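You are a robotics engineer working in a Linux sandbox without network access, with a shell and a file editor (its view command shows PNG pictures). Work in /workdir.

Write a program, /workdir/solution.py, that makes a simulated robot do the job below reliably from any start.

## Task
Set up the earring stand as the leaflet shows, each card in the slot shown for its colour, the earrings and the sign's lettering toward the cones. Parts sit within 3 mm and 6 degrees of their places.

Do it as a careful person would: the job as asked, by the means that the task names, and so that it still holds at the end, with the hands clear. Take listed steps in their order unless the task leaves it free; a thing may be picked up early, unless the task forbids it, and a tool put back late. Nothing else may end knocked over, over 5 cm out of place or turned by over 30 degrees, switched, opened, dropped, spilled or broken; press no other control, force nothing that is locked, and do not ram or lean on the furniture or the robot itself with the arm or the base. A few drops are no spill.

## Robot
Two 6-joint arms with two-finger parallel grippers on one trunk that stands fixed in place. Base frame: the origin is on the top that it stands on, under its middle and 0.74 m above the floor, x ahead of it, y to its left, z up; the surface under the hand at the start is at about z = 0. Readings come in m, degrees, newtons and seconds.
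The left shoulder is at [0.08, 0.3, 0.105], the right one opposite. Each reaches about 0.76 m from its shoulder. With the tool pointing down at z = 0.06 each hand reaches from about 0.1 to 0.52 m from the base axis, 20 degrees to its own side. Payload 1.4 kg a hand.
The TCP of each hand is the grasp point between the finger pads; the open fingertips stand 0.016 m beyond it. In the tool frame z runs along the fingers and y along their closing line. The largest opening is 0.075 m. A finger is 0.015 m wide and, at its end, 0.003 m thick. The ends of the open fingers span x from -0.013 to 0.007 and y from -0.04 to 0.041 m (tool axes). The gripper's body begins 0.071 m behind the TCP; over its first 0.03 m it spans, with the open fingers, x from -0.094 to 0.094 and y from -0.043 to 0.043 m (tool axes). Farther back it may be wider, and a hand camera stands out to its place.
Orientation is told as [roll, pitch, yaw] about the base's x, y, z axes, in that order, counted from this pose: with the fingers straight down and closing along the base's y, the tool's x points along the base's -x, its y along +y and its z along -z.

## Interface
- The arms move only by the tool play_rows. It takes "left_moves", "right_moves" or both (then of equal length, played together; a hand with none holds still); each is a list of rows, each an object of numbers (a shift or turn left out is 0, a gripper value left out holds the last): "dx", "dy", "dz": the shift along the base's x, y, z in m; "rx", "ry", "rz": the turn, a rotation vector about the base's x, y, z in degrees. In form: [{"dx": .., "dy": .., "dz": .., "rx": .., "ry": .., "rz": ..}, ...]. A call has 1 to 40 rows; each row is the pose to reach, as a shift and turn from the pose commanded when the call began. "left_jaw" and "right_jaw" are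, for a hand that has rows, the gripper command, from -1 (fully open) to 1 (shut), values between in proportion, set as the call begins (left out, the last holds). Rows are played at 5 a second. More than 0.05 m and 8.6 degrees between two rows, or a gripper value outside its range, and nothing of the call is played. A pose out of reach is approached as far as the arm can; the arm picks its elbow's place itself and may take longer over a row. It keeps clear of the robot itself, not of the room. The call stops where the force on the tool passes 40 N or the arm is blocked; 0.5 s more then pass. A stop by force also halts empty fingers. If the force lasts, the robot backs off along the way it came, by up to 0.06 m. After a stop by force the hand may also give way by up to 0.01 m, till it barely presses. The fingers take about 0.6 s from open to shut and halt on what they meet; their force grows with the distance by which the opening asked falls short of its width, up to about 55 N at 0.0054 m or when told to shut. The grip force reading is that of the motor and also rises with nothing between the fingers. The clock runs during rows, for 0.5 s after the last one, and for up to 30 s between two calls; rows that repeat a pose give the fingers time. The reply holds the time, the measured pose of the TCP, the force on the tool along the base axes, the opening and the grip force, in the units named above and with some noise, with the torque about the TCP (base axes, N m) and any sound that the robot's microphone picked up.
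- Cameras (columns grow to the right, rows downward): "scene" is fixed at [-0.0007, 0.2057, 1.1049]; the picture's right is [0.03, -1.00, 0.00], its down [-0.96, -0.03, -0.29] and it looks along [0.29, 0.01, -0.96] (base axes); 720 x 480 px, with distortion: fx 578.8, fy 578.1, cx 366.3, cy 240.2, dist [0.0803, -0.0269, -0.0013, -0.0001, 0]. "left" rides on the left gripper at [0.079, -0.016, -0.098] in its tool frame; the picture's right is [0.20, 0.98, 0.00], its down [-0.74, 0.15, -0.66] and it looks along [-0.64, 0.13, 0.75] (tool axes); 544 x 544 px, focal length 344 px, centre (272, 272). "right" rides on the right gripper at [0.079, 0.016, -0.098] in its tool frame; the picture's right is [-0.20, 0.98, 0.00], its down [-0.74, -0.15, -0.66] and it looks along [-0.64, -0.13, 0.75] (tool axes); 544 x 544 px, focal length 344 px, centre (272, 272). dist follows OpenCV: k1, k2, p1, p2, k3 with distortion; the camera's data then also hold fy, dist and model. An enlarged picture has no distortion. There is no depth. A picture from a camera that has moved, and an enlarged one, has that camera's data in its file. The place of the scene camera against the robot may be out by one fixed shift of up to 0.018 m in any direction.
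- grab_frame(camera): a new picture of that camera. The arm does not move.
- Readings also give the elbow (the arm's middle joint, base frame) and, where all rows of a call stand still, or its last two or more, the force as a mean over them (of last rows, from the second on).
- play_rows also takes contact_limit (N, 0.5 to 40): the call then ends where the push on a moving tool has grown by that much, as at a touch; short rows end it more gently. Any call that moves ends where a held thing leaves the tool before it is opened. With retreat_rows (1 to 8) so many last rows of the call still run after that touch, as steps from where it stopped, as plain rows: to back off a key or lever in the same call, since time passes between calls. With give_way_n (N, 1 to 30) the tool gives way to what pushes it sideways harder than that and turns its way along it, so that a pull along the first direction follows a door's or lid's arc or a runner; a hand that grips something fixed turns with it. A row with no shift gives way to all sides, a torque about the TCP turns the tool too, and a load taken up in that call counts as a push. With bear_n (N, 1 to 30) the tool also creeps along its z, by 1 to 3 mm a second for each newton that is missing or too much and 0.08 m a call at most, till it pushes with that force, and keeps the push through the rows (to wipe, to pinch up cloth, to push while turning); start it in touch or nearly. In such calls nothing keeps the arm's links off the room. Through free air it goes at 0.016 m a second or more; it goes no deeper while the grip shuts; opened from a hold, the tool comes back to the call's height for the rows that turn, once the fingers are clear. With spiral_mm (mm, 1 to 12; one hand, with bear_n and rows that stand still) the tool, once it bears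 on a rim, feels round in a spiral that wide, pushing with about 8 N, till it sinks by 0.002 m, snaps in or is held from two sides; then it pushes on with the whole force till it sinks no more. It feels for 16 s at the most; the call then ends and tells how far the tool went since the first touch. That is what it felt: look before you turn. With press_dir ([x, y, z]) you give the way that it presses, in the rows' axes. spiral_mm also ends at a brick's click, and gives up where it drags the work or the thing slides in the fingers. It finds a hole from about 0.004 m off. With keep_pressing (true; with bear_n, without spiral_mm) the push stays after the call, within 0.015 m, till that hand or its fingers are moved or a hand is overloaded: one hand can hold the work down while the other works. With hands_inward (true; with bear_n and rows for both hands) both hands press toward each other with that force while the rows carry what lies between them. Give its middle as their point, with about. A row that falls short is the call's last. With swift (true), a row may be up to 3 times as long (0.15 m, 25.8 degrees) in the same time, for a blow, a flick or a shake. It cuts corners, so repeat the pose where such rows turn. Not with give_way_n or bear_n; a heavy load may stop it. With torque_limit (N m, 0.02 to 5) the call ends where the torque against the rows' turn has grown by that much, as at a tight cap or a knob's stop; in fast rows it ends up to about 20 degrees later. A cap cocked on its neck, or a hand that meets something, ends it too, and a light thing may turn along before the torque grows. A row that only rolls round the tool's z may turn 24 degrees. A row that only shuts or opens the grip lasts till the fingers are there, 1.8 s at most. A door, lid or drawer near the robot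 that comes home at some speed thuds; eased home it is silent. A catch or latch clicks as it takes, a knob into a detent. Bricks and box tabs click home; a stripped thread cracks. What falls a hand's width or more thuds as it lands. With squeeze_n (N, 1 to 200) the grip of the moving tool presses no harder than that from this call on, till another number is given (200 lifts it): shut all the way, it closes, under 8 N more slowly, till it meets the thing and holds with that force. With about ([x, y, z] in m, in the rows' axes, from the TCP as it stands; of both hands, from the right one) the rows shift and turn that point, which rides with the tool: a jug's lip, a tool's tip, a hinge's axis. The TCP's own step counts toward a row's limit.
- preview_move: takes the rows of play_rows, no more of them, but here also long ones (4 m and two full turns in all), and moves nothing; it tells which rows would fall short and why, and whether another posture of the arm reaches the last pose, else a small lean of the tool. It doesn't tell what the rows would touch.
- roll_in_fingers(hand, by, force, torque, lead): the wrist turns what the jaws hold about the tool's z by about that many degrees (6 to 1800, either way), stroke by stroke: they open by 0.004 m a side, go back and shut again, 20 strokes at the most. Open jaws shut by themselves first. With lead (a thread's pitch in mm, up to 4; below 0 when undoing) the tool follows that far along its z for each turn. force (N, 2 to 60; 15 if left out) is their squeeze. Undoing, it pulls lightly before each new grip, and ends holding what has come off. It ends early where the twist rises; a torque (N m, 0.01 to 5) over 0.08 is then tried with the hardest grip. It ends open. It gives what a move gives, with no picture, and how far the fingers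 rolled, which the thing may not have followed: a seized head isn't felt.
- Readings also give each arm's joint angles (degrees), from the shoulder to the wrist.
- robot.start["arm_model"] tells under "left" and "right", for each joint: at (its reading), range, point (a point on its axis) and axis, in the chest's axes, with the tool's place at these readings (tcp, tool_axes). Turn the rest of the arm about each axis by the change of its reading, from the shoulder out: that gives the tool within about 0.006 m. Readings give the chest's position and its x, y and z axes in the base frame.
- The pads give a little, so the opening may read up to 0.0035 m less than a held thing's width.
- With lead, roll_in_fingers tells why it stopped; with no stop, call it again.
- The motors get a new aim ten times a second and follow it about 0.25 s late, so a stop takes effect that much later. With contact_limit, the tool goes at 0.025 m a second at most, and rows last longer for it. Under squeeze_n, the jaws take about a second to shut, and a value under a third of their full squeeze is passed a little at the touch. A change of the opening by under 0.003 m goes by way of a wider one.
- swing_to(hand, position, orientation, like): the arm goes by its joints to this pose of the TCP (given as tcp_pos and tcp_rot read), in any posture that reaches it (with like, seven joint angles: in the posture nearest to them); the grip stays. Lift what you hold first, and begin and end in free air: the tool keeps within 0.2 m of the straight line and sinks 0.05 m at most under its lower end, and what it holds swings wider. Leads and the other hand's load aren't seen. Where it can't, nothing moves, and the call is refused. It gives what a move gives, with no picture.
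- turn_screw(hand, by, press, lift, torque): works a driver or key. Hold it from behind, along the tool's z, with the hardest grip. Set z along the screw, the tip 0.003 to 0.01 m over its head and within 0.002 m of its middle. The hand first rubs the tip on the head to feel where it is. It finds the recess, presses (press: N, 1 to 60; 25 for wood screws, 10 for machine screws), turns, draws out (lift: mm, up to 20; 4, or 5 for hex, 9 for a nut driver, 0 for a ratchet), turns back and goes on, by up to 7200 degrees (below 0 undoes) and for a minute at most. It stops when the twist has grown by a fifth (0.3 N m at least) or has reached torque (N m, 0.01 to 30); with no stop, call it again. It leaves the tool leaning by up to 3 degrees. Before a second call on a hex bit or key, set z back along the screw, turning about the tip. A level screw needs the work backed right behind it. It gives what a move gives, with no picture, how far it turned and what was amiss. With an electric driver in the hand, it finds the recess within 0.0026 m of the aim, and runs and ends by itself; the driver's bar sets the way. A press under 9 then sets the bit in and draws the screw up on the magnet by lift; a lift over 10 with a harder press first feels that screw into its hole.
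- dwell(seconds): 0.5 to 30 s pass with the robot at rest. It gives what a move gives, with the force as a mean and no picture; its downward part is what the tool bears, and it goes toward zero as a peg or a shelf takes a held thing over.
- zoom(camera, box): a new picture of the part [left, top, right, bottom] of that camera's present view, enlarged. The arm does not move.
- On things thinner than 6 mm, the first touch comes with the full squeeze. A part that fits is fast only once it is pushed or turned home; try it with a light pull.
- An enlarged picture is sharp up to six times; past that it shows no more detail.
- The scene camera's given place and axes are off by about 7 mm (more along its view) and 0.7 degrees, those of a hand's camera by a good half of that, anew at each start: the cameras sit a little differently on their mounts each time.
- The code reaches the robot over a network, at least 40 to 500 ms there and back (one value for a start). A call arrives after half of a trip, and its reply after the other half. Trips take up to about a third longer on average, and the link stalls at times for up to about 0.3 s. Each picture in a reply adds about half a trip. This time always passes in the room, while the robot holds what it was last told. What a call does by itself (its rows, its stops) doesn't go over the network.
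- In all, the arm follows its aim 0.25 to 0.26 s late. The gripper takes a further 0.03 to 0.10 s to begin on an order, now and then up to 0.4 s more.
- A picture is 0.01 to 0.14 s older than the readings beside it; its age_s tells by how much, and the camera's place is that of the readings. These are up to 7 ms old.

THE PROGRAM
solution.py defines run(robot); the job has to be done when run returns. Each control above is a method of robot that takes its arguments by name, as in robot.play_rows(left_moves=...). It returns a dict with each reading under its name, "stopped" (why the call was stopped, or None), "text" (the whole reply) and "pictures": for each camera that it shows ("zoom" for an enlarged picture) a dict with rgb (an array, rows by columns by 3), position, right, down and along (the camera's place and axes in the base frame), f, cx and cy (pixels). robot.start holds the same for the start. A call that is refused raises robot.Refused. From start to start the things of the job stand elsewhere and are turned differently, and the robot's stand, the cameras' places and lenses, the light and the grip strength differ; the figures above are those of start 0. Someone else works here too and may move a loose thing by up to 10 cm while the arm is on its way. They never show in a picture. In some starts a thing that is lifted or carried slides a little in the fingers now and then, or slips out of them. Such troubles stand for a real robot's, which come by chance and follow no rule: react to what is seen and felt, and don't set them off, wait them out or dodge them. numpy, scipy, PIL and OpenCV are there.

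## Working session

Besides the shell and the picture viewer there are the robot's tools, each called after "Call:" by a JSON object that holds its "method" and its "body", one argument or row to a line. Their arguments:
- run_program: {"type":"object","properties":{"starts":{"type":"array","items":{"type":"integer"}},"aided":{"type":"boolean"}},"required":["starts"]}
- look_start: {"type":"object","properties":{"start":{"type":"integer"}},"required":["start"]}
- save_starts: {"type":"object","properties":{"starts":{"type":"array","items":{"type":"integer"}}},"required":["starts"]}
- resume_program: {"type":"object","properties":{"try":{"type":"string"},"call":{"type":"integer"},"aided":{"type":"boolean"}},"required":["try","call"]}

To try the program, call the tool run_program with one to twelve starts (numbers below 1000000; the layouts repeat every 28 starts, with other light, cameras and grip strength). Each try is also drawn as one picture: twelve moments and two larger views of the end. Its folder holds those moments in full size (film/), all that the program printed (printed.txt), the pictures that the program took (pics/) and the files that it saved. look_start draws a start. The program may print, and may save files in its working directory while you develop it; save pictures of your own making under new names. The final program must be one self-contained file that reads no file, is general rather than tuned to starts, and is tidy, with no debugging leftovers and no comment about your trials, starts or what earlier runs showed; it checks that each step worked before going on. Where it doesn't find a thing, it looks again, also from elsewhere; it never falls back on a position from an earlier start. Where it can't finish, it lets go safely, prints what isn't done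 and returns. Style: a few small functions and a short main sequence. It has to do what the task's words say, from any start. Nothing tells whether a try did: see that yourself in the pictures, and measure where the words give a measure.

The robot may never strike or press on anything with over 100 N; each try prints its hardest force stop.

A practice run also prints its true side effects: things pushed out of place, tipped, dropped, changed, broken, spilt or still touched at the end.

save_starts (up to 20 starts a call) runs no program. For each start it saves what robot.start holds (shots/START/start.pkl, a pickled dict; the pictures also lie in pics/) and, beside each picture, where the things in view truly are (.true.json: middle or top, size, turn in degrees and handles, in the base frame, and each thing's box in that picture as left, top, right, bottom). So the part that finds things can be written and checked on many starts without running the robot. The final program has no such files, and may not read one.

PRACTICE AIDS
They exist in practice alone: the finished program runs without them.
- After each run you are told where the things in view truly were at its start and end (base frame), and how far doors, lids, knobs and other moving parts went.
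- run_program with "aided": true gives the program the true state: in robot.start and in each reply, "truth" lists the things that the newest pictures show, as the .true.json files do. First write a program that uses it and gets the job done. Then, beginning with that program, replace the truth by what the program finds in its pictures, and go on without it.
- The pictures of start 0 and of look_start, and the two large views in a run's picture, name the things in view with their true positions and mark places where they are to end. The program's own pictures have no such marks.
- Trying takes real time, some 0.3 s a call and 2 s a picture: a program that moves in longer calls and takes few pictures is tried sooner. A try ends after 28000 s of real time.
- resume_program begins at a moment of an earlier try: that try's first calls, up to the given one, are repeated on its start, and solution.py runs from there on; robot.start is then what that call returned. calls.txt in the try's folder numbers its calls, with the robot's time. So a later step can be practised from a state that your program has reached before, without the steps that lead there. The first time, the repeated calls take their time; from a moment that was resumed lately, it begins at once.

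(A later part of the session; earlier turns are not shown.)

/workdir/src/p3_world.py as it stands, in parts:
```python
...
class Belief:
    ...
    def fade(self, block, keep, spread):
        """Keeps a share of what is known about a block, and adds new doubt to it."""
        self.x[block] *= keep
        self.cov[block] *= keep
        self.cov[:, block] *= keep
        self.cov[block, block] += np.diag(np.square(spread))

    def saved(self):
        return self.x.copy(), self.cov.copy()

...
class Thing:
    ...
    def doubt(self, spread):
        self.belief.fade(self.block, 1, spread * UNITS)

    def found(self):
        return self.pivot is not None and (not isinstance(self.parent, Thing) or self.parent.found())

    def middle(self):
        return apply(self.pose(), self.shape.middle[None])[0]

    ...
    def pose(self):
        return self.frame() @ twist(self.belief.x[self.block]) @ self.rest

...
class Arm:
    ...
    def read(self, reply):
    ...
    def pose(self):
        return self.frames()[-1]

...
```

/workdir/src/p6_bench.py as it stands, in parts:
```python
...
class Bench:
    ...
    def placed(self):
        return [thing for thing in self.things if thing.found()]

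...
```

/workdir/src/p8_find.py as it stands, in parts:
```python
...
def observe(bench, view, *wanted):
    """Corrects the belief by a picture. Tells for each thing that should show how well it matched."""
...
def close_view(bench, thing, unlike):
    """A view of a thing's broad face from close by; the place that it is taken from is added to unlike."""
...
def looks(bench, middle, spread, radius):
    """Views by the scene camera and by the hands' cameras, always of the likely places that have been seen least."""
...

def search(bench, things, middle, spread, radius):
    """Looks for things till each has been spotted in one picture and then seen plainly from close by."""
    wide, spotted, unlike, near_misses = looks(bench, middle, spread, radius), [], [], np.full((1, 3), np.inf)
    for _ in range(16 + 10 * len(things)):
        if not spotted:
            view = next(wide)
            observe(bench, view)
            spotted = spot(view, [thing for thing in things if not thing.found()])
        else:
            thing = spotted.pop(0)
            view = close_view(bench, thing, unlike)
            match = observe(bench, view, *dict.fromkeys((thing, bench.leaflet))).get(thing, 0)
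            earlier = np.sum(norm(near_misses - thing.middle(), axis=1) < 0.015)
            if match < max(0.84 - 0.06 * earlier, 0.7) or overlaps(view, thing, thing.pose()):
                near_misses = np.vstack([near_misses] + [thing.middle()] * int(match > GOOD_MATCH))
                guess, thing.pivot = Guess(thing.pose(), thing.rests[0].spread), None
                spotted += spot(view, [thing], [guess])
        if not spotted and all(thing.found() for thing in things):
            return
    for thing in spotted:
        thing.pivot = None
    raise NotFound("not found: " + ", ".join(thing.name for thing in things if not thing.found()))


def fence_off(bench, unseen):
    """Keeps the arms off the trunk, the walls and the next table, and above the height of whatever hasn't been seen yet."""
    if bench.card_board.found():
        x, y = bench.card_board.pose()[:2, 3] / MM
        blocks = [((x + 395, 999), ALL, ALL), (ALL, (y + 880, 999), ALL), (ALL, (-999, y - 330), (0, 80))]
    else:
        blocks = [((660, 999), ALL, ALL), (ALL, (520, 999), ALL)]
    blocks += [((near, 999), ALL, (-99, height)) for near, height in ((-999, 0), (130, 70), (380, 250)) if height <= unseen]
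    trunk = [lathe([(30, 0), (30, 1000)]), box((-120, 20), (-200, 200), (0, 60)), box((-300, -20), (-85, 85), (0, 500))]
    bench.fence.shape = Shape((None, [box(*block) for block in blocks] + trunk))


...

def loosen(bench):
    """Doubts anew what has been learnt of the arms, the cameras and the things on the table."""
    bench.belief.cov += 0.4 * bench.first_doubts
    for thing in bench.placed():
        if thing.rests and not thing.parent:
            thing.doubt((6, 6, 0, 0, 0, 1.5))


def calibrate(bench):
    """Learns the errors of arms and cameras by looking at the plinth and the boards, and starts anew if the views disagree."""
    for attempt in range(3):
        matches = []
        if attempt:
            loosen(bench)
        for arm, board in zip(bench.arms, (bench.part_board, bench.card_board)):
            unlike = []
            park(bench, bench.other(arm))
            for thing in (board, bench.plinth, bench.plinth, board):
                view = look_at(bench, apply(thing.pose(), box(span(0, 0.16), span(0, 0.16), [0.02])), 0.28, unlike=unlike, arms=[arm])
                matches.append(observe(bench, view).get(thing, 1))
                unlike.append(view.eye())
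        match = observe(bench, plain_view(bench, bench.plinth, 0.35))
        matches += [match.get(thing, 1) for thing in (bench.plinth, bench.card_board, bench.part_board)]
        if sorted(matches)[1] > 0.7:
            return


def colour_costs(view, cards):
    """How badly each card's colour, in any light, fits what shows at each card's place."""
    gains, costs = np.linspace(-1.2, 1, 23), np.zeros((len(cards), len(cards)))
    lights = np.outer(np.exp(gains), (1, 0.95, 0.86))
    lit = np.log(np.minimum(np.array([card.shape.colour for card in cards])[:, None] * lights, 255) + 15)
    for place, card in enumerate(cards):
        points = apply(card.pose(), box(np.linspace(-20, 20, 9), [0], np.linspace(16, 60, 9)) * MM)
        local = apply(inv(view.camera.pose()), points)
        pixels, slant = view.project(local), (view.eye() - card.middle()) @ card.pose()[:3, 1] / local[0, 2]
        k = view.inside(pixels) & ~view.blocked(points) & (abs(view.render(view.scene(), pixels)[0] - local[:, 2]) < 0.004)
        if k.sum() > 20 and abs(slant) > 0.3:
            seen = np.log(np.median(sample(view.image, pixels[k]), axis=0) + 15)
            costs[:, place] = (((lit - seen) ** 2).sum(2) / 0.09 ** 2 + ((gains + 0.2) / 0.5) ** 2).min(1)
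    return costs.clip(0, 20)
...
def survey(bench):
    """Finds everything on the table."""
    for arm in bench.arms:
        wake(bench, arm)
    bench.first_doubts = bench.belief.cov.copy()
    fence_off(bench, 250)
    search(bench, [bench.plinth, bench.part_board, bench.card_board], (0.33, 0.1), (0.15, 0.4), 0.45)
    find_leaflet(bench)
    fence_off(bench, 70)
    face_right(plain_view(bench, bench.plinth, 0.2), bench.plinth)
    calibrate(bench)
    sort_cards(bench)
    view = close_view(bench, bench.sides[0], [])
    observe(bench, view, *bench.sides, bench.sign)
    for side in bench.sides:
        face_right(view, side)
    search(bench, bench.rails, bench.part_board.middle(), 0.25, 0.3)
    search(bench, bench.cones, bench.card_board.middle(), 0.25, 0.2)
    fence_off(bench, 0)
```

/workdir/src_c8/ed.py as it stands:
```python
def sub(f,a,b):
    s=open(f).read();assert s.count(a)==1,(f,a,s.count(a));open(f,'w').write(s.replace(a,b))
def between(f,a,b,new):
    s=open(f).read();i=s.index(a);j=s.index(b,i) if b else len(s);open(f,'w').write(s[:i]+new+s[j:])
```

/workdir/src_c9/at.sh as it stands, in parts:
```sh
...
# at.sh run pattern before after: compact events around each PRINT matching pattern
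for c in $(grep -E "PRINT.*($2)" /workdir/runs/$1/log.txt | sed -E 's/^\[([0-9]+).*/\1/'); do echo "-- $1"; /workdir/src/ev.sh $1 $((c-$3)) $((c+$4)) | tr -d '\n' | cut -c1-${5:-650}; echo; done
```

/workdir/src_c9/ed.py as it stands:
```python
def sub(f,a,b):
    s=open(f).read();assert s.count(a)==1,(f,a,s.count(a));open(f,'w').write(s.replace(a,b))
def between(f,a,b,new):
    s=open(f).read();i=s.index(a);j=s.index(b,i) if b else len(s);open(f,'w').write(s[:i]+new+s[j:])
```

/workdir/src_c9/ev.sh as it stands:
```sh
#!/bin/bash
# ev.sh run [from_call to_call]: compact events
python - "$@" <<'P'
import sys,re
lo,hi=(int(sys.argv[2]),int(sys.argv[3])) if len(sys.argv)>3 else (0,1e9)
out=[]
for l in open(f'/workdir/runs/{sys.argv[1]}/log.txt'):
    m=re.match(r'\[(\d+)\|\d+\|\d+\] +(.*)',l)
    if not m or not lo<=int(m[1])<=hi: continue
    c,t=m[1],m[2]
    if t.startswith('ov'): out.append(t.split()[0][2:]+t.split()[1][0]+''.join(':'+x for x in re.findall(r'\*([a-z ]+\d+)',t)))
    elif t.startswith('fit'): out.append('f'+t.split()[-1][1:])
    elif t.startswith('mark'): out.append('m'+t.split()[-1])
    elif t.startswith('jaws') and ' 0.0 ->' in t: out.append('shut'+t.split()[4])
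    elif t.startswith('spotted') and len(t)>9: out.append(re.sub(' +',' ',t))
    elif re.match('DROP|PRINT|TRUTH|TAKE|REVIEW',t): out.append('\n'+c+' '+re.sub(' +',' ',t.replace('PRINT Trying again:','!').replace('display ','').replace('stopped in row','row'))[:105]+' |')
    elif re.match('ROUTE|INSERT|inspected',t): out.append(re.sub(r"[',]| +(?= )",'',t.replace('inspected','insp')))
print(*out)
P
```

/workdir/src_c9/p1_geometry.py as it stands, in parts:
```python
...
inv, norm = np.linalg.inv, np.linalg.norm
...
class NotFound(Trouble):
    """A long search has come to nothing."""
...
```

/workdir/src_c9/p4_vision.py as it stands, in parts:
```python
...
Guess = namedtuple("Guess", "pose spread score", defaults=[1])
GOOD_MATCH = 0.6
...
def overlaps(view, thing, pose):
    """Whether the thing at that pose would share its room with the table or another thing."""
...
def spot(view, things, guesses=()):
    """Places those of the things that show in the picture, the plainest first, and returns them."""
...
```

View /workdir/v/a.png

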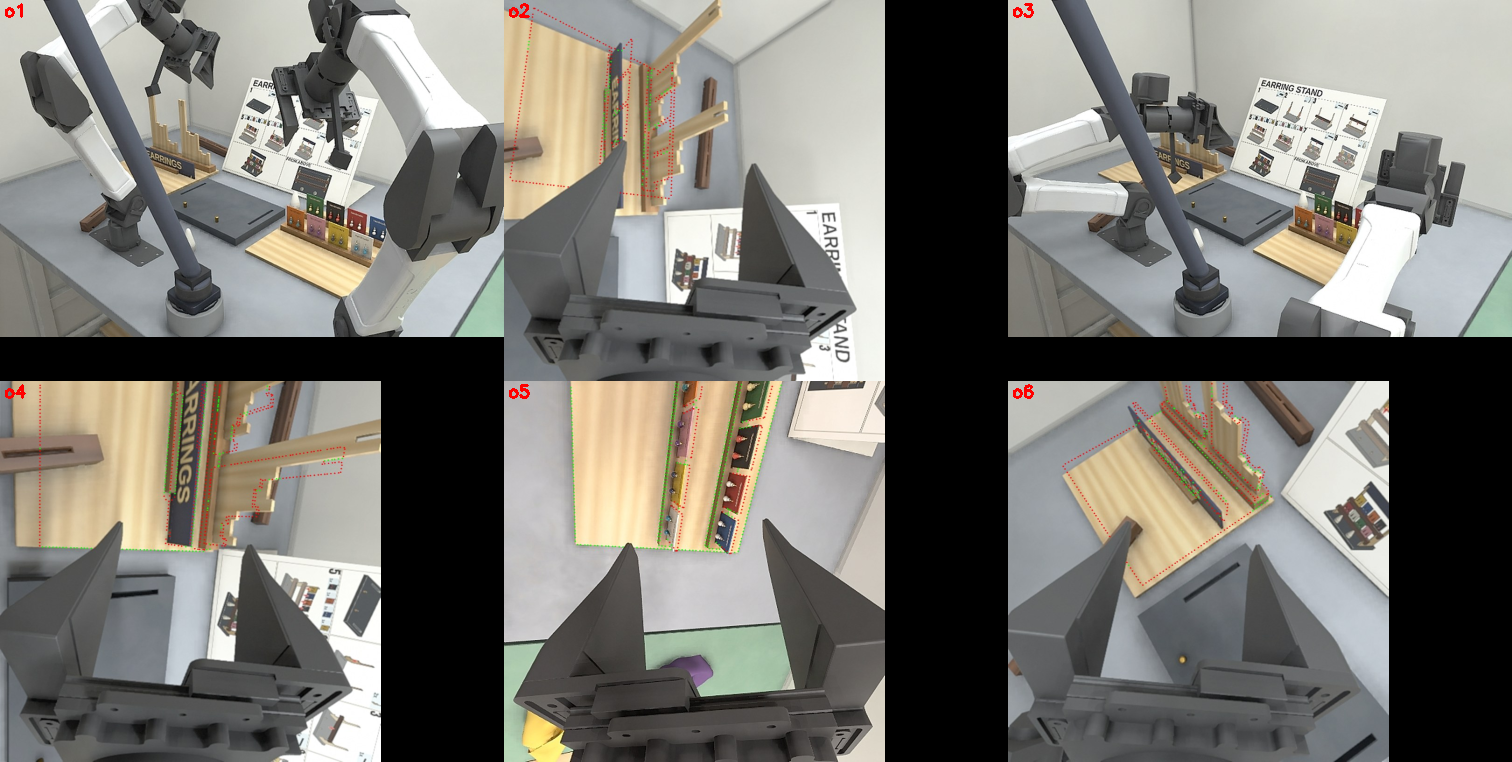

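```bash
cd /workdir/src; cat > /tmp/e.py <<'E'
exec(open('ed.py').read())
between('p8_find.py','def search(','def fence_off(','''def loosen(bench):
    """Forgets most of what has been learnt of the arms and the cameras, and doubts the things on the table."""
    (x, cov), robot = bench.first_belief, slice(bench.fence.block.start)
    bench.belief.fade(robot, 0.6, np.zeros(robot.stop))
    bench.belief.x[robot] += 0.4 * x[robot]
    bench.belief.cov[robot, robot] += 0.64 * cov[robot, robot]
    for thing in bench.placed():
        if thing.rests and not thing.parent:
            thing.doubt((6, 6, 0, 0, 0, 1.5))


def search(bench, things, middle, spread, radius):
    """Looks for things till each has been spotted in one picture and then seen plainly from close by."""
    wide, spotted, unlike, near_misses = looks(bench, middle, spread, radius), [], [], np.full((1, 3), np.inf)
    for count in range(16 + 10 * len(things)):
        if count % 10 == 9 and not things[0].kind:
            loosen(bench)
        if not spotted:
            view = next(wide)
            observe(bench, view)
            spotted = spot(view, [thing for thing in things if not thing.found()])
        else:
            thing = spotted.pop(0)
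            view, before = close_view(bench, thing, unlike), bench.belief.saved()
            match = observe(bench, view, *dict.fromkeys((thing, bench.leaflet))).get(thing, 0)
            earlier = np.sum(norm(near_misses - thing.middle(), axis=1) < 0.015)
            if match < max(0.84 - 0.06 * earlier, 0.7) or overlaps(view, thing, thing.pose()):
                near_misses = np.vstack([near_misses] + [thing.middle()] * int(match > GOOD_MATCH))
                guess, thing.pivot = Guess(thing.pose(), thing.rests[0].spread), None
                if not thing.kind:
                    bench.belief.x, bench.belief.cov = before
                spotted += spot(view, [thing], [guess])
        if not spotted and all(thing.found() for thing in things):
            return
    for thing in spotted:
        thing.pivot = None
    raise NotFound("not found: " + ", ".join(thing.name for thing in things if not thing.found()))


''')
s=open('p8_find.py').read();i=s.rindex('def loosen(');j=s.index('def calibrate(');open('p8_find.py','w').write(s[:i]+s[j:])
sub('p8_find.py',"bench.first_doubts = bench.belief.cov.copy()","bench.first_belief = bench.belief.saved()")
E
python /tmp/e.py; grep -n first_doubts *.py; c=$(grep -E "didn't go in" ../runs/023_start149/log.txt | head -1| sed -E 's/^\[([0-9]+).*/\1/'); ./ev.sh 023_start149 100 $c | cut -c1-330 | grep -v "TRUTH.*card" | head -40
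```

```text
36l:side98 shut5.4 
103 TRUTH stepped side [0.446, 0.43, 0.131] 0.0 0 [0.031, 0.232] | 37l:side97 INSERT side 
104 ! the goal is blocked | 38l:side97 39s:plin97 ROUTE side [left] 8.9 INSERT side 
108 ! the goal is blocked | 40l:side91 41s:plin97 ROUTE side [left right left] 14.8 
113 TAKE side right at [ 0. 52. 85.] z [-0. -1. 0.3] x [ 0. -0.3 -1. ] | 42r:side85 shut5.1 
123 TAKE side left at [ 0. -6. 78.] z [ 0. 0.5 -0.9] x [0. 0.9 0.5] | 43l:side85 shut5.3 INSERT side 
134 TRUTH stepped side [0.31, -0.067, 0.145] -94.0 1 [0.044, 0.245] | 44l:side99 45s 
137 TRUTH stepped side [0.305, -0.078, 0.129] -92.0 5 [0.023, 0.234] | 46l:side100 47s 
142 TRUTH stepped side [0.311, -0.078, 0.107] -92.0 0 [0.006, 0.208] | 48l:side99 
145 TRUTH stepped side [0.311, -0.078, 0.107] -92.0 0 [0.006, 0.207] | 49l:side98 ROUTE side [left right] 34.3 
146 TAKE side left at [ 15.5 48.2 102. ] z [-1. 0. -0.] x [ 0. -0. -1.] | 50l:side77 51l:side88 shut25.2 
154 TRUTH stepped side [0.396, 0.154, 0.032] -84.0 92 [0.023, 0.04] | 52l:side95 
156 TAKE side right at [ 0. -6. 78.] z [ 0. 0.7 -0.7] x [0. 0.7 0.7] | 
158 TRUTH stepped side [0.277, 0.112, 0.18] 135.0 89 [0.136, 0.224] | 53r:side88 shut5.1 INSERT side 
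169 TRUTH stepped side [0.318, 0.165, 0.149] -92.0 4 [0.047, 0.252] | 54r:side98 
170 TRUTH stepped side [0.317, 0.165, 0.149] -92.0 4 [0.047, 0.252] | 55s:plin86 
172 TRUTH stepped side [0.316, 0.162, 0.131] -93.0 5 [0.025, 0.236] | 56r:side99 57s 
176 TRUTH stepped side [0.321, 0.161, 0.108] -92.0 0 [0.007, 0.209] | 58r:side98 
179 TRUTH stepped side [0.322, 0.162, 0.107] -92.0 0 [0.006, 0.207] | 59r:side99 ROUTE rail [left] 3.0 
182 TAKE rail left at [20. 0. 21.] z [ 0.3 0. -1. ] x [-1. 0. -0.3] | 60l:rail36 
185 ! the rail isn't where it was | 61s:plin84 
190 TRUTH slotted rail [0.309, 0.355, 0.022] -90.0 0 [0.009, 0.035] | 
190 TRUTH slotted rail [0.192, 0.347, 0.019] 79.0 10 [0.0, 0.038] | 62l:rail71 insp rail True [185. 349.6 19.4] yaw 79 up 1.00 ROUTE rail [left] 2.4 
191 TAKE rail left at [ 0. 0. 21.] z [-0.3 0. -1. ] x [ 1. -0. -0.3] | 63l:rail88 64l:rail71 shut22.0 
199 TRUTH slotted rail [0.307, 0.354, 0.043] -90.0 1 [0.029, 0.056] | 65l:rail75 INSERT rail 
201 TRUTH slotted rail [0.272, 0.068, 0.103] -91.0 1 [0.089, 0.117] | 66l:rail81 67s 
204 TRUTH slotted rail [0.278, 0.064, 0.078] -93.0 0 [0.064, 0.091] | 68l:rail80 69s 
214 TRUTH slotted rail [0.28, 0.065, 0.062] -92.0 3 [0.042, 0.082] | 70l:rail85 
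216 TRUTH slotted rail [0.28, 0.065, 0.071] -92.0 3 [0.051, 0.092] | 71l:rail83 72s:rail18 
225 TRUTH slotted rail [0.279, 0.067, 0.06] -92.0 4 [0.037, 0.083] | 73l:rail89 
227 TRUTH slotted rail [0.278, 0.068, 0.072] -93.0 4 [0.049, 0.096] | 74l:rail85 75s:rail24 
233 TRUTH slotted rail [0.28, 0.066, 0.06] -92.0 4 [0.037, 0.083] | 76l:rail64 
236 TRUTH slotted rail [0.28, 0.065, 0.054] -92.0 8 [0.022, 0.085] | 77l:rail77 78r:rail60 79l:rail79 80l:rail76 ROUTE rail [right left] 9.0 
246 TAKE rail right at [-60. 0. 21.] z [ 0.7 0. -0.7] x [-0.7 0. -0.7] | 81r:rail62 82r:rail30 shut21.5 
257 TRUTH slotted rail [0.19, 0.341, 0.025] 79.0 1 [0.011, 0.039] | 83r:rail87 
259 TAKE rail left at [40. 0. 5.] z [-0.5 0. -0.9] x [ 0.9 -0. -0.5] | 
261 TRUTH slotted rail [0.256, -0.036, 0.183] 77.0 46 [0.145, 0.221] | 84l:rail84 shut21.7 INSERT rail 
271 TRUTH slotted rail [0.315, 0.031, 0.151] 86.0 1 [0.136, 0.166] | 85l:rail92 86s 
274 TRUTH slotted rail [0.327, 0.045, 0.13] 88.0 0 [0.116, 0.144] | 87l:rail94 
275 TRUTH slotted rail [0.327, 0.045, 0.129] 88.0 0 [0.115, 0.143] | 88s 
```

```bash
cd /workdir; wc -c src/p*.py; ls
```

```text
  7000 src/p1_geometry.py
  2979 src/p2_kit.py
 11143 src/p3_world.py
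 26054 src/p4_vision.py
 20938 src/p5_plan.py
  7772 src/p6_bench.py
  6177 src/p7_act.py
 15128 src/p8_find.py
 18373 src/p9_job.py
115564 total
dev
pics
runs
shots
solution.py
src
src_c5
src_c6
src_c7
src_c8
src_c9
start0
v
```

```bash
cd /workdir/src; cat p9_job.py
```

```text
# ---------------------------------------------------------------- handling a part

FINGERTIPS = np.array([[0, 0, 0.016], [-0.02, 0, -0.01]])


def best_opening(bench, arm, q, width):
    """The opening around a part that leaves the fingers most room."""
    openings = np.minimum(width + np.array([0.005, 0.008, 0.012, 0.018, 0.026]), FULL_OPENING)
    gaps = gauge(bench, arm, skip=[arm.load])(np.tile(q, (len(openings), 1)), openings)
    return openings[np.argmax(np.minimum(gaps, (openings - width) / 2) + 0.05 * openings)]


def expect(bench, view, thing, *others):
    """Corrects the belief by a picture, which must not show that the first of these things has gone."""
    least = 0.45 * (not thing.trusted) if thing.parent else 0.1 if thing.trusted else GOOD_MATCH
    if observe(bench, view, thing, *others).get(thing, 1) < least:
        raise Trouble(f"the {thing.name} isn't where it was")


def holds(arm, width):
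    """Whether the opening fits a part of that width; a card is too thin for it to tell."""
    return 0.6 * width - 0.0015 < arm.opening < 1.1 * width + 0.003


def check_load(bench, arm):
    """Learns from a picture how the load lies in the fingers, and makes sure that it is still there."""
    part = arm.load
    match = observe(bench, hand_view(bench, arm), part) if holds(arm, arm.width) else None
    if match is None or arm.opening < 0.0005 and match.get(part, 1) < 0.25 + 0.2 * bool(part.failures and arm.opening < 0.00025):
        lose_load(arm)
        raise Trouble(f"the {part.name} isn't in the hand")
    return match


def take(bench, part, arm, grip):
    """Closes the hand on the part, wherever that is."""
    def goal():
        return part.pose() @ grip.pose

    set_jaws(bench, arm, best_opening(bench, arm, arm.solve(goal()), grip.width))
    lookout = arm.solve(goal() @ shift(y=-0.028 * arm.side, z=-0.055))
    if joint_room(lookout) > 2 and gauge(bench, arm)(lookout[None])[0] > 0.012:
        travel(bench, arm, lookout)
    else:
        travel(bench, arm, arm.solve(goal()), short=0.06)
    expect(bench, hand_view(bench, arm), part)
    travel(bench, arm, arm.solve(goal()))
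    if not part.parent:
        expect(bench, hand_view(bench, arm), part)
    if settle(bench, arm, goal(), FINGERTIPS, 0.0012, 3) > 0.005:
        raise Trouble(f"the hand didn't get to the {part.name}")
    if standoff(part, grip) > SHALLOW:
        glide(bench, arm, goal() @ shift(z=standoff(part, grip)[0] - 0.01), touching=True)
    off = change(EYE, inv(arm.pose()) @ goal()) * [1, 0, 1, 0, 1, 0]
    part.trusted, part.slots = False, [part.pose()] * bool(part.parent and part.parent not in bench.arms)
    set_jaws(bench, arm, 0, squeeze_n=40)
    if not holds(arm, grip.width):
        raise Trouble(f"the hand missed the {part.name}")
    part.put(arm, twist(off), (1, 0.4, 1, 0.7, 1.5, 0.7), inv(grip.pose))
    arm.load, arm.width = part, grip.width


def let_go(bench, arm):
    opening = best_opening(bench, arm, arm.q, max(arm.opening, arm.width))
    arm.load = None
    set_jaws(bench, arm, opening)
    step_back(bench, arm)


def pick_up(bench, part, step):
    park(bench, bench.other(step.arm), goal=step.arm.solve(part.pose() @ step.grip.pose))
    rise = lift(part) + MM
    take(bench, part, step.arm, step.grip)
    glide(bench, step.arm, shift(z=rise) @ step.arm.pose())
    check_load(bench, step.arm)


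def drag(bench, part):
    """Sets a shut hand on a part that can't be gripped where it lies, and draws it toward open ground."""
    slides = plan_slides(bench, part)
    cost, arm, pose, move = min((plan_drag(bench, part, arm, *slides) for arm in bench.arms), key=lambda plan: plan[0])
    if cost == np.inf:
        raise NoWay(f"the {part.name} can't be reached")
    park(bench, bench.other(arm), goal=arm.solve(pose))
    set_jaws(bench, arm, 0)
    touch = inv(part.pose()) @ pose
    travel(bench, arm, arm.solve(shift(z=0.008) @ pose))
    expect(bench, hand_view(bench, arm), part)
    pressed = shift(z=-0.012) @ part.pose() @ touch
    drawn = shift(*move + 0.012 * move / norm(move) * [1, 1, 0]) @ pressed
    drive(bench, arm, arm.solve(np.array(line(arm.pose(), pressed, 0.004) + line(pressed, drawn, 0.004))), touching=True)
    glide(bench, arm, shift(z=0.015) @ arm.pose(), touching=True)
    part.last, part.pivot = part.middle() + move, None


def display(bench, arm, facing):
    """Holds the load above the table so that the scene camera looks at it from this direction."""
    q, view = random_postures(60000), View(bench.overview, bench.camera, [], [])
    poses = arm.base.pose() @ joint_frames(arm.side, q)[-1] @ inv(arm.pose()) @ arm.load.pose() @ shift(*arm.load.shape.middle)
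    local = inv(view.camera.pose()) @ poses
    costs = 5 * (local[:, :3, :3] @ facing * local[:, :3, 3]).sum(1) / norm(local[:, :3, 3], axis=1)
    costs += norm((q - arm.q) * JOINT_REACH, axis=1) + 3 * poses[:, 2, 3]
    costs += 9 * ~(view.inside(view.project(local[:, :3, 3]), 60) & in_reach(poses[:, :3, 3]))
    k = np.argsort(costs)[:1500]
    k = k[np.argsort(-gauge(bench, arm, load_points(arm))(q[k]).clip(None, 0.03), kind="stable")[:40]]
    for i in k:
        points = apply(poses[i], arm.load.shape.grid - arm.load.shape.middle)
        costs[i] += 6 * sum(behind(view.eye(), *spheres, points).mean() for spheres in (arm.spheres(q[i]), bench.other(arm).spheres()))
    travel(bench, arm, q[k[costs[k].argmin()]])


def turn_right(bench, part):
    """Shows a part that had fallen to the cameras till its marks tell which way round it is."""
    arm, marks = part.parent, part.kind.marks
    view, scores = hand_view(bench, arm), np.zeros(len(marks.flips))
    for count in range(7):
        observe(bench, view, part)
        scores += [mark_score(view, marks, part.pose() @ flip) for flip in marks.flips]
        flip = marks.flips[np.argmax(scores + 0.02 * rng.random(len(scores)))]
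        if scores.max() > max(np.sort(scores)[-2] + 0.15, 0.32):
            part.rest, part.fallen = part.rest @ flip, False
            return
        facing, radius = flip[:3, :3] @ marks.facing, 0.02 + norm(part.shape.high - part.shape.low) / 2
        if count % 3 == 2:
            view = look_at(bench, apply(part.pose(), part.shape.corners), 0.12 + radius, 2 * part.pose()[:3, :3] @ facing)
        else:
            park(bench, bench.other(arm))
            display(bench, arm, facing)
            view = scene_view(bench, part.middle(), radius)
    raise Trouble(f"it can't be told which way round the {part.name} is")


def hand_over(bench, part, step):
    giver = part.parent
    park(bench, step.arm, goal=step.meeting)
    travel(bench, giver, step.meeting)
    part.doubt((0.7, 0.1, 0.7, 0.2, 1, 0.2))
    take(bench, part, step.arm, step.grip)
    let_go(bench, giver)


def occupant(bench, seat):
    return next((part for part in bench.parts if part.seat is seat), None)


def seat_pose(bench, part, seat):
    """Where the part belongs, given how its supports truly stand."""
    pose, supports = bench.plinth.pose() @ seat.pose, [occupant(bench, support) for support in seat.supports]
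    if not supports or None in supports:
        return pose
    mates = apply(pose, part.kind.mates)
    moves = np.array([apply(thing.pose() @ inv(thing.frame() @ thing.rest), mate[None])[0] - mate for thing, mate in zip(supports, mates)])
    across = mates[1] - mates[0]
    return changed(pose, np.r_[moves.mean(0), np.cross(across, moves[1] - moves[0]) / (across @ across)])


def tipping(mates, degrees):
    """Raises the second of two mating points about the first."""
    axis = np.cross(mates[-1] - mates[0], [0, 0, 1])
    return changed(shift(*mates[0]), np.r_[0, 0, 0, axis / (norm(axis) + 1e-9) * degrees * RAD]) @ shift(*-mates[0])


def insert(bench, part, seat, turn):
    """Rubs the held part into its seat in small circles; a long tab goes in corner first."""
    arm, kind = part.parent, part.kind
    mates = apply(inv(arm.pose()) @ part.pose(), kind.mates)

    def tool(height, aside=(0, 0), tip=0, inward=0):
        lean = shift(*inward * (corners[-1] - corners[0])) @ tipping(corners, tip)
        return shift(z=height) @ seat_pose(bench, part, seat) @ shift(*aside) @ lean @ turn @ inv(part.pose()) @ arm.pose()

    def heights():
        return off_by(part.pose(), seat_pose(bench, part, seat) @ turn, kind.mates)[:, 2]

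    def look(*doubtful):
        if check_load(bench, arm).get(bench.plinth, 0) > 0.8:
            observe(bench, scene_view(bench, part.middle(), 0.17), *doubtful)
        else:
            expect(bench, scene_view(bench, part.middle(), 0.17), bench.plinth, *doubtful)

    def rub(rim, radius, tip):
        t = np.linspace(0, 1, 24 if radius > 2 else 10 if radius > 1 else 5)
        angles = np.arange(len(t)) + rng.random() * 7
        circle = np.c_[np.cos(angles), np.sin(angles) * (1 - 0.13 * tip)] * np.interp(t, [0, 0.15, 0.55, 0.8, 1], [0, 1, 1, 0.3, 0])[:, None]
        poses = [tool(max(rim - np.interp(u, [0, 0.15, 0.6, 1], [-1, 2, 6, 8]) * MM, -0.004), radius * MM * aside,
                      tip * np.interp(u, [0.7, 0.9], [1, 0]), tip / 100 * np.interp(u, [0.5, 0.7, 0.9, 1], [1, -1, -1, 0]))
                 for u, aside in zip(t, circle)]
        drive(bench, arm, arm.solve(np.array(poses)), touching=True)
        return heights().mean() < rim - 0.0045

    part.slots.append(seat_pose(bench, part, seat))
    corners = kind.mates[np.argsort(norm(mates, axis=1))]
    if joint_room(arm.solve(tool(kind.rise, tip=kind.tip))) < 3:
        corners = corners[::-1]
    park(bench, bench.other(arm), goal=arm.solve(tool(kind.rise)))
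    travel(bench, arm, arm.solve(tool(kind.rise)), short=0.025)
    part.doubt((0.7, 0.1, 0.7, 0.2, 1, 0.2))
    look()
    travel(bench, arm, arm.solve(tool(kind.rise, tip=kind.tip, inward=kind.tip / 100)))
    rim = kind.depth
    for attempt in range(8):
        if attempt % 2 == 0:
            look(*[part] * bool(attempt))
        settle(bench, arm, tool(rim + 0.004, tip=kind.tip, inward=kind.tip / 100), mates, 0.001, 2)
        sinking = rub(rim, kind.rub[attempt % len(kind.rub)], kind.tip)
        while sinking and heights().max() > 0.001:
            sinking = rub(heights().mean(), 1, 0)
        part.doubt((0.7, 0.1, 0.7, 0.2, 1, 0.2))
        if heights().max() < 0.0025 + 0.0004 * attempt:
            check_load(bench, arm)
            if heights().max() < 0.004 + 0.0004 * attempt:
                return
        rim = kind.depth if kind.tip else min(kind.depth, heights().max() + 0.002)
        glide(bench, arm, shift(z=rim + 0.004 - heights().mean()) @ arm.pose(), touching=True)
    raise Trouble(f"the {part.name} didn't go in")


def confirm_seat(bench, part, view):
    """Makes sure that the part sits in its seat: by this view, or else by up to three views from close by."""
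    unlike = []
    for count in range(4):
        match = observe(bench, close_view(bench, part, unlike) if count else view, part).get(part, 0)
        off = off_by(part.pose(), seat_pose(bench, part, part.seat), part.kind.mates)
        if match > 0.75 - 0.04 * count and norm(off, axis=1).max() < 0.003:
            return
        if count < 3:
            part.put(bench.plinth, part.seat.pose, part.kind.play)
    part.seat = None
    raise Trouble(f"the {part.name} doesn't sit in its place")


def set_down(bench, part, seat, turn):
    arm = part.parent
    insert(bench, part, seat, turn)
    part.put(bench.plinth, seat.pose, part.kind.play)
    part.seat, bench.plinth.trusted = seat, False
    let_go(bench, arm)
    confirm_seat(bench, part, hand_view(bench, arm))


# ---------------------------------------------------------------- the job

def relocate(bench, thing):
    """Makes sure of a thing's place. If it has gone, tries the slots that it was near, and then looks all around."""
    fallen = thing.kind and (thing.parent or not thing.found())
    if thing.found():
        thing.last = thing.middle()
        thing.trusted = inspect(bench, thing, 1 + bool(fallen)) and (fallen or norm(thing.middle() - thing.last) < 0.005)
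        if thing.trusted:
            return
        if fallen and thing.parent is not bench.table:
            thing.slots.append(thing.frame() @ thing.rest)
    for pose in thing.slots[::-1][:3]:
        if norm(thing.put(bench.table, pose, (2, 2, 2, 4, 2, 2)).middle() - thing.last) < 0.06 and inspect(bench, thing, 2):
            return
    thing.pivot = None
    if fallen:
        thing.rests, thing.fallen = thing.kind.falls, bool(thing.kind.marks)
    search(bench, [thing], thing.last, 0.1, 0.17 + 0.4 * norm(thing.shape.high - thing.shape.low))
    thing.slots = []


def recover(bench, part):
    """Brings the hands and the belief back into a known state after trouble."""
    for arm in bench.arms:
        if arm.load and arm.load.parent is arm:
            with suppress(Trouble):
                check_load(bench, arm)
        if not arm.load or arm.load.parent is not arm:
            let_go(bench, arm)
    for arm in sorted(bench.arms, key=lambda arm: bool(arm.load)):
        park(bench, arm)
    for base in (bench.plinth, bench.card_board, bench.part_board):
        if base in (bench.plinth, part.parent) and observe(bench, scene_view(bench, base.middle(), 0.25), base).get(base, 0) < 0.75:
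            relocate(bench, base)
    if len(part.failures) == 3 and not any(arm.load for arm in bench.arms):
        calibrate(bench)
    if part.parent not in bench.arms:
        relocate(bench, part)


def choose(bench, options):
    """The part that is in a hand, or else one that is easy to mount, with its open seats and its route."""
    held = [option for option in options if option[0].parent in bench.arms]
    plans = []
    for part, seats in held or sorted(options, key=lambda option: len(option[0].failures)):
        plans.append((part, seats, *(plan_route(bench, part, seats) if part.found() else (None, None, np.inf))))
        if plans[-1][-1] < (5 if len(options) < 3 else 25):
            break
    return min(plans, key=lambda plan: plan[-1])[:-1]


def mount(bench, part, seats, route, ending):
    """Takes the part along its route and into a seat, or to a spare place where it can be gripped better."""
    step = route[0] if route else None
    try:
        if route and part.parent not in bench.arms:
            pick_up(bench, part, step)
        if part.fallen and part.parent in bench.arms:
            return turn_right(bench, part)
        if not route and part.found() and not part.parent:
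            drag(bench, part)
        if not route:
            raise Trouble(f"no way to its place was found for the {part.name}")
        for step in route[1:]:
            hand_over(bench, part, step)
        set_down(bench, part, *ending)
    except FAULTS as trouble:
        print("Trying again:", trouble)
        part.failures += [(step.arm, step.grip.pose)] if step else []
        return recover(bench, part)
    if not any(part.seat is seat for seat in seats):
        lay(part, part.pose(), FLAT.spread).seat = None


def leaflet_steps(bench):
    """The steps that the leaflet shows, each as its parts with the seats that they may take."""
    sides = [Seat(shift(x * MM, 0.0225, 0.022)) for x in SIDE_X]
    pegs = [Seat(shift(x * MM, -0.066, 0.022)) for x in PEG_X]
    lower, upper = Seat(shift(0, -0.0155, 0.047), sides), Seat(shift(0, 0.0325, 0.097), sides)
    rows = (upper, ("yellow", "blue", "orange", "black")), (lower, ("red", "white", "green", "pink"))
    return [[(side, sides) for side in bench.sides],
            *[[(rail, [seat]) for rail in bench.rails] for seat in (lower, upper)],
            *[[(bench.cards[colour], [Seat(rail.pose @ shift(x * MM, 0, 0.014), [rail, rail])]) for colour, x in zip(colours, CARD_X)]
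              for rail, colours in rows],
            [(bench.sign, [Seat(shift(0, 0.0705, 0.1795), sides)])],
            [(cone, pegs) for cone in bench.cones]]


def open_options(bench, step):
    options = [(part, [seat for seat in seats if not occupant(bench, seat)]) for part, seats in step if not part.seat]
    return [option for option in options if option[1]]


def carry_out(bench, step):
    patience = len(step) + 16
    while open_options(bench, step):
        if patience <= 0:
            raise Trouble("a step couldn't be finished")
        try:
            patience -= 1
            mount(bench, *choose(bench, open_options(bench, step)))
        except FAULTS as trouble:
            print("Trying again:", trouble)
            patience -= 8 * isinstance(trouble, NotFound)


def review(bench):
    """Looks over the finished stand. Tells whether every part still sits in its place."""
    view = plain_view(bench, bench.plinth, 0.24)
    match = observe(bench, view)
    for part in [part for part in bench.parts if match.get(part, 1) < 0.5]:
        try:
            confirm_seat(bench, part, view)
        except Trouble as trouble:
            print("Checking again:", trouble)
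            if not part.seat:
                relocate(bench, part)
    return all(part.seat for part in bench.parts)


def put_aside(bench, arm):
    """Lowers the load onto a free place and lets it go."""
    q, load = random_postures(60000), load_points(arm)
    points = apply(arm.base.pose() @ joint_frames(arm.side, q)[-1], load[::len(load) // 20 + 1])
    k = np.argsort(points[..., 2].mean(1) + 9 * ((points[..., 2].min(1) < 0.02) | ~in_reach(points).all(1)))[:2000]
    clearance = gauge(bench, arm, load)
    travel(bench, arm, q[k[np.argmax(clearance(q[k]) > 0.015)]])
    for _ in range(3):
        glide(bench, arm, shift(z=0.002 - clearance(arm.q[None])[0]) @ arm.pose(), touching=True)
    lay(arm.load, arm.load.pose(), FLAT.spread)
    let_go(bench, arm)


def clear_hands(bench):
    for arm in bench.arms:
        with suppress(*FAULTS):
            if arm.load:
                put_aside(bench, arm)
            park(bench, arm)


def run(robot):
    bench = Bench(robot)
    steps = leaflet_steps(bench)
    try:
        survey(bench)
        for _ in range(3):
            for step in steps:
                carry_out(bench, step)
            if review(bench):
                break
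    except FAULTS as trouble:
        print("Giving up:", trouble)
    clear_hands(bench)
    missing = [part.name for part in bench.parts if not part.seat]
    print("Not done: " + ", ".join(missing) if missing else "The stand is set up.")
```

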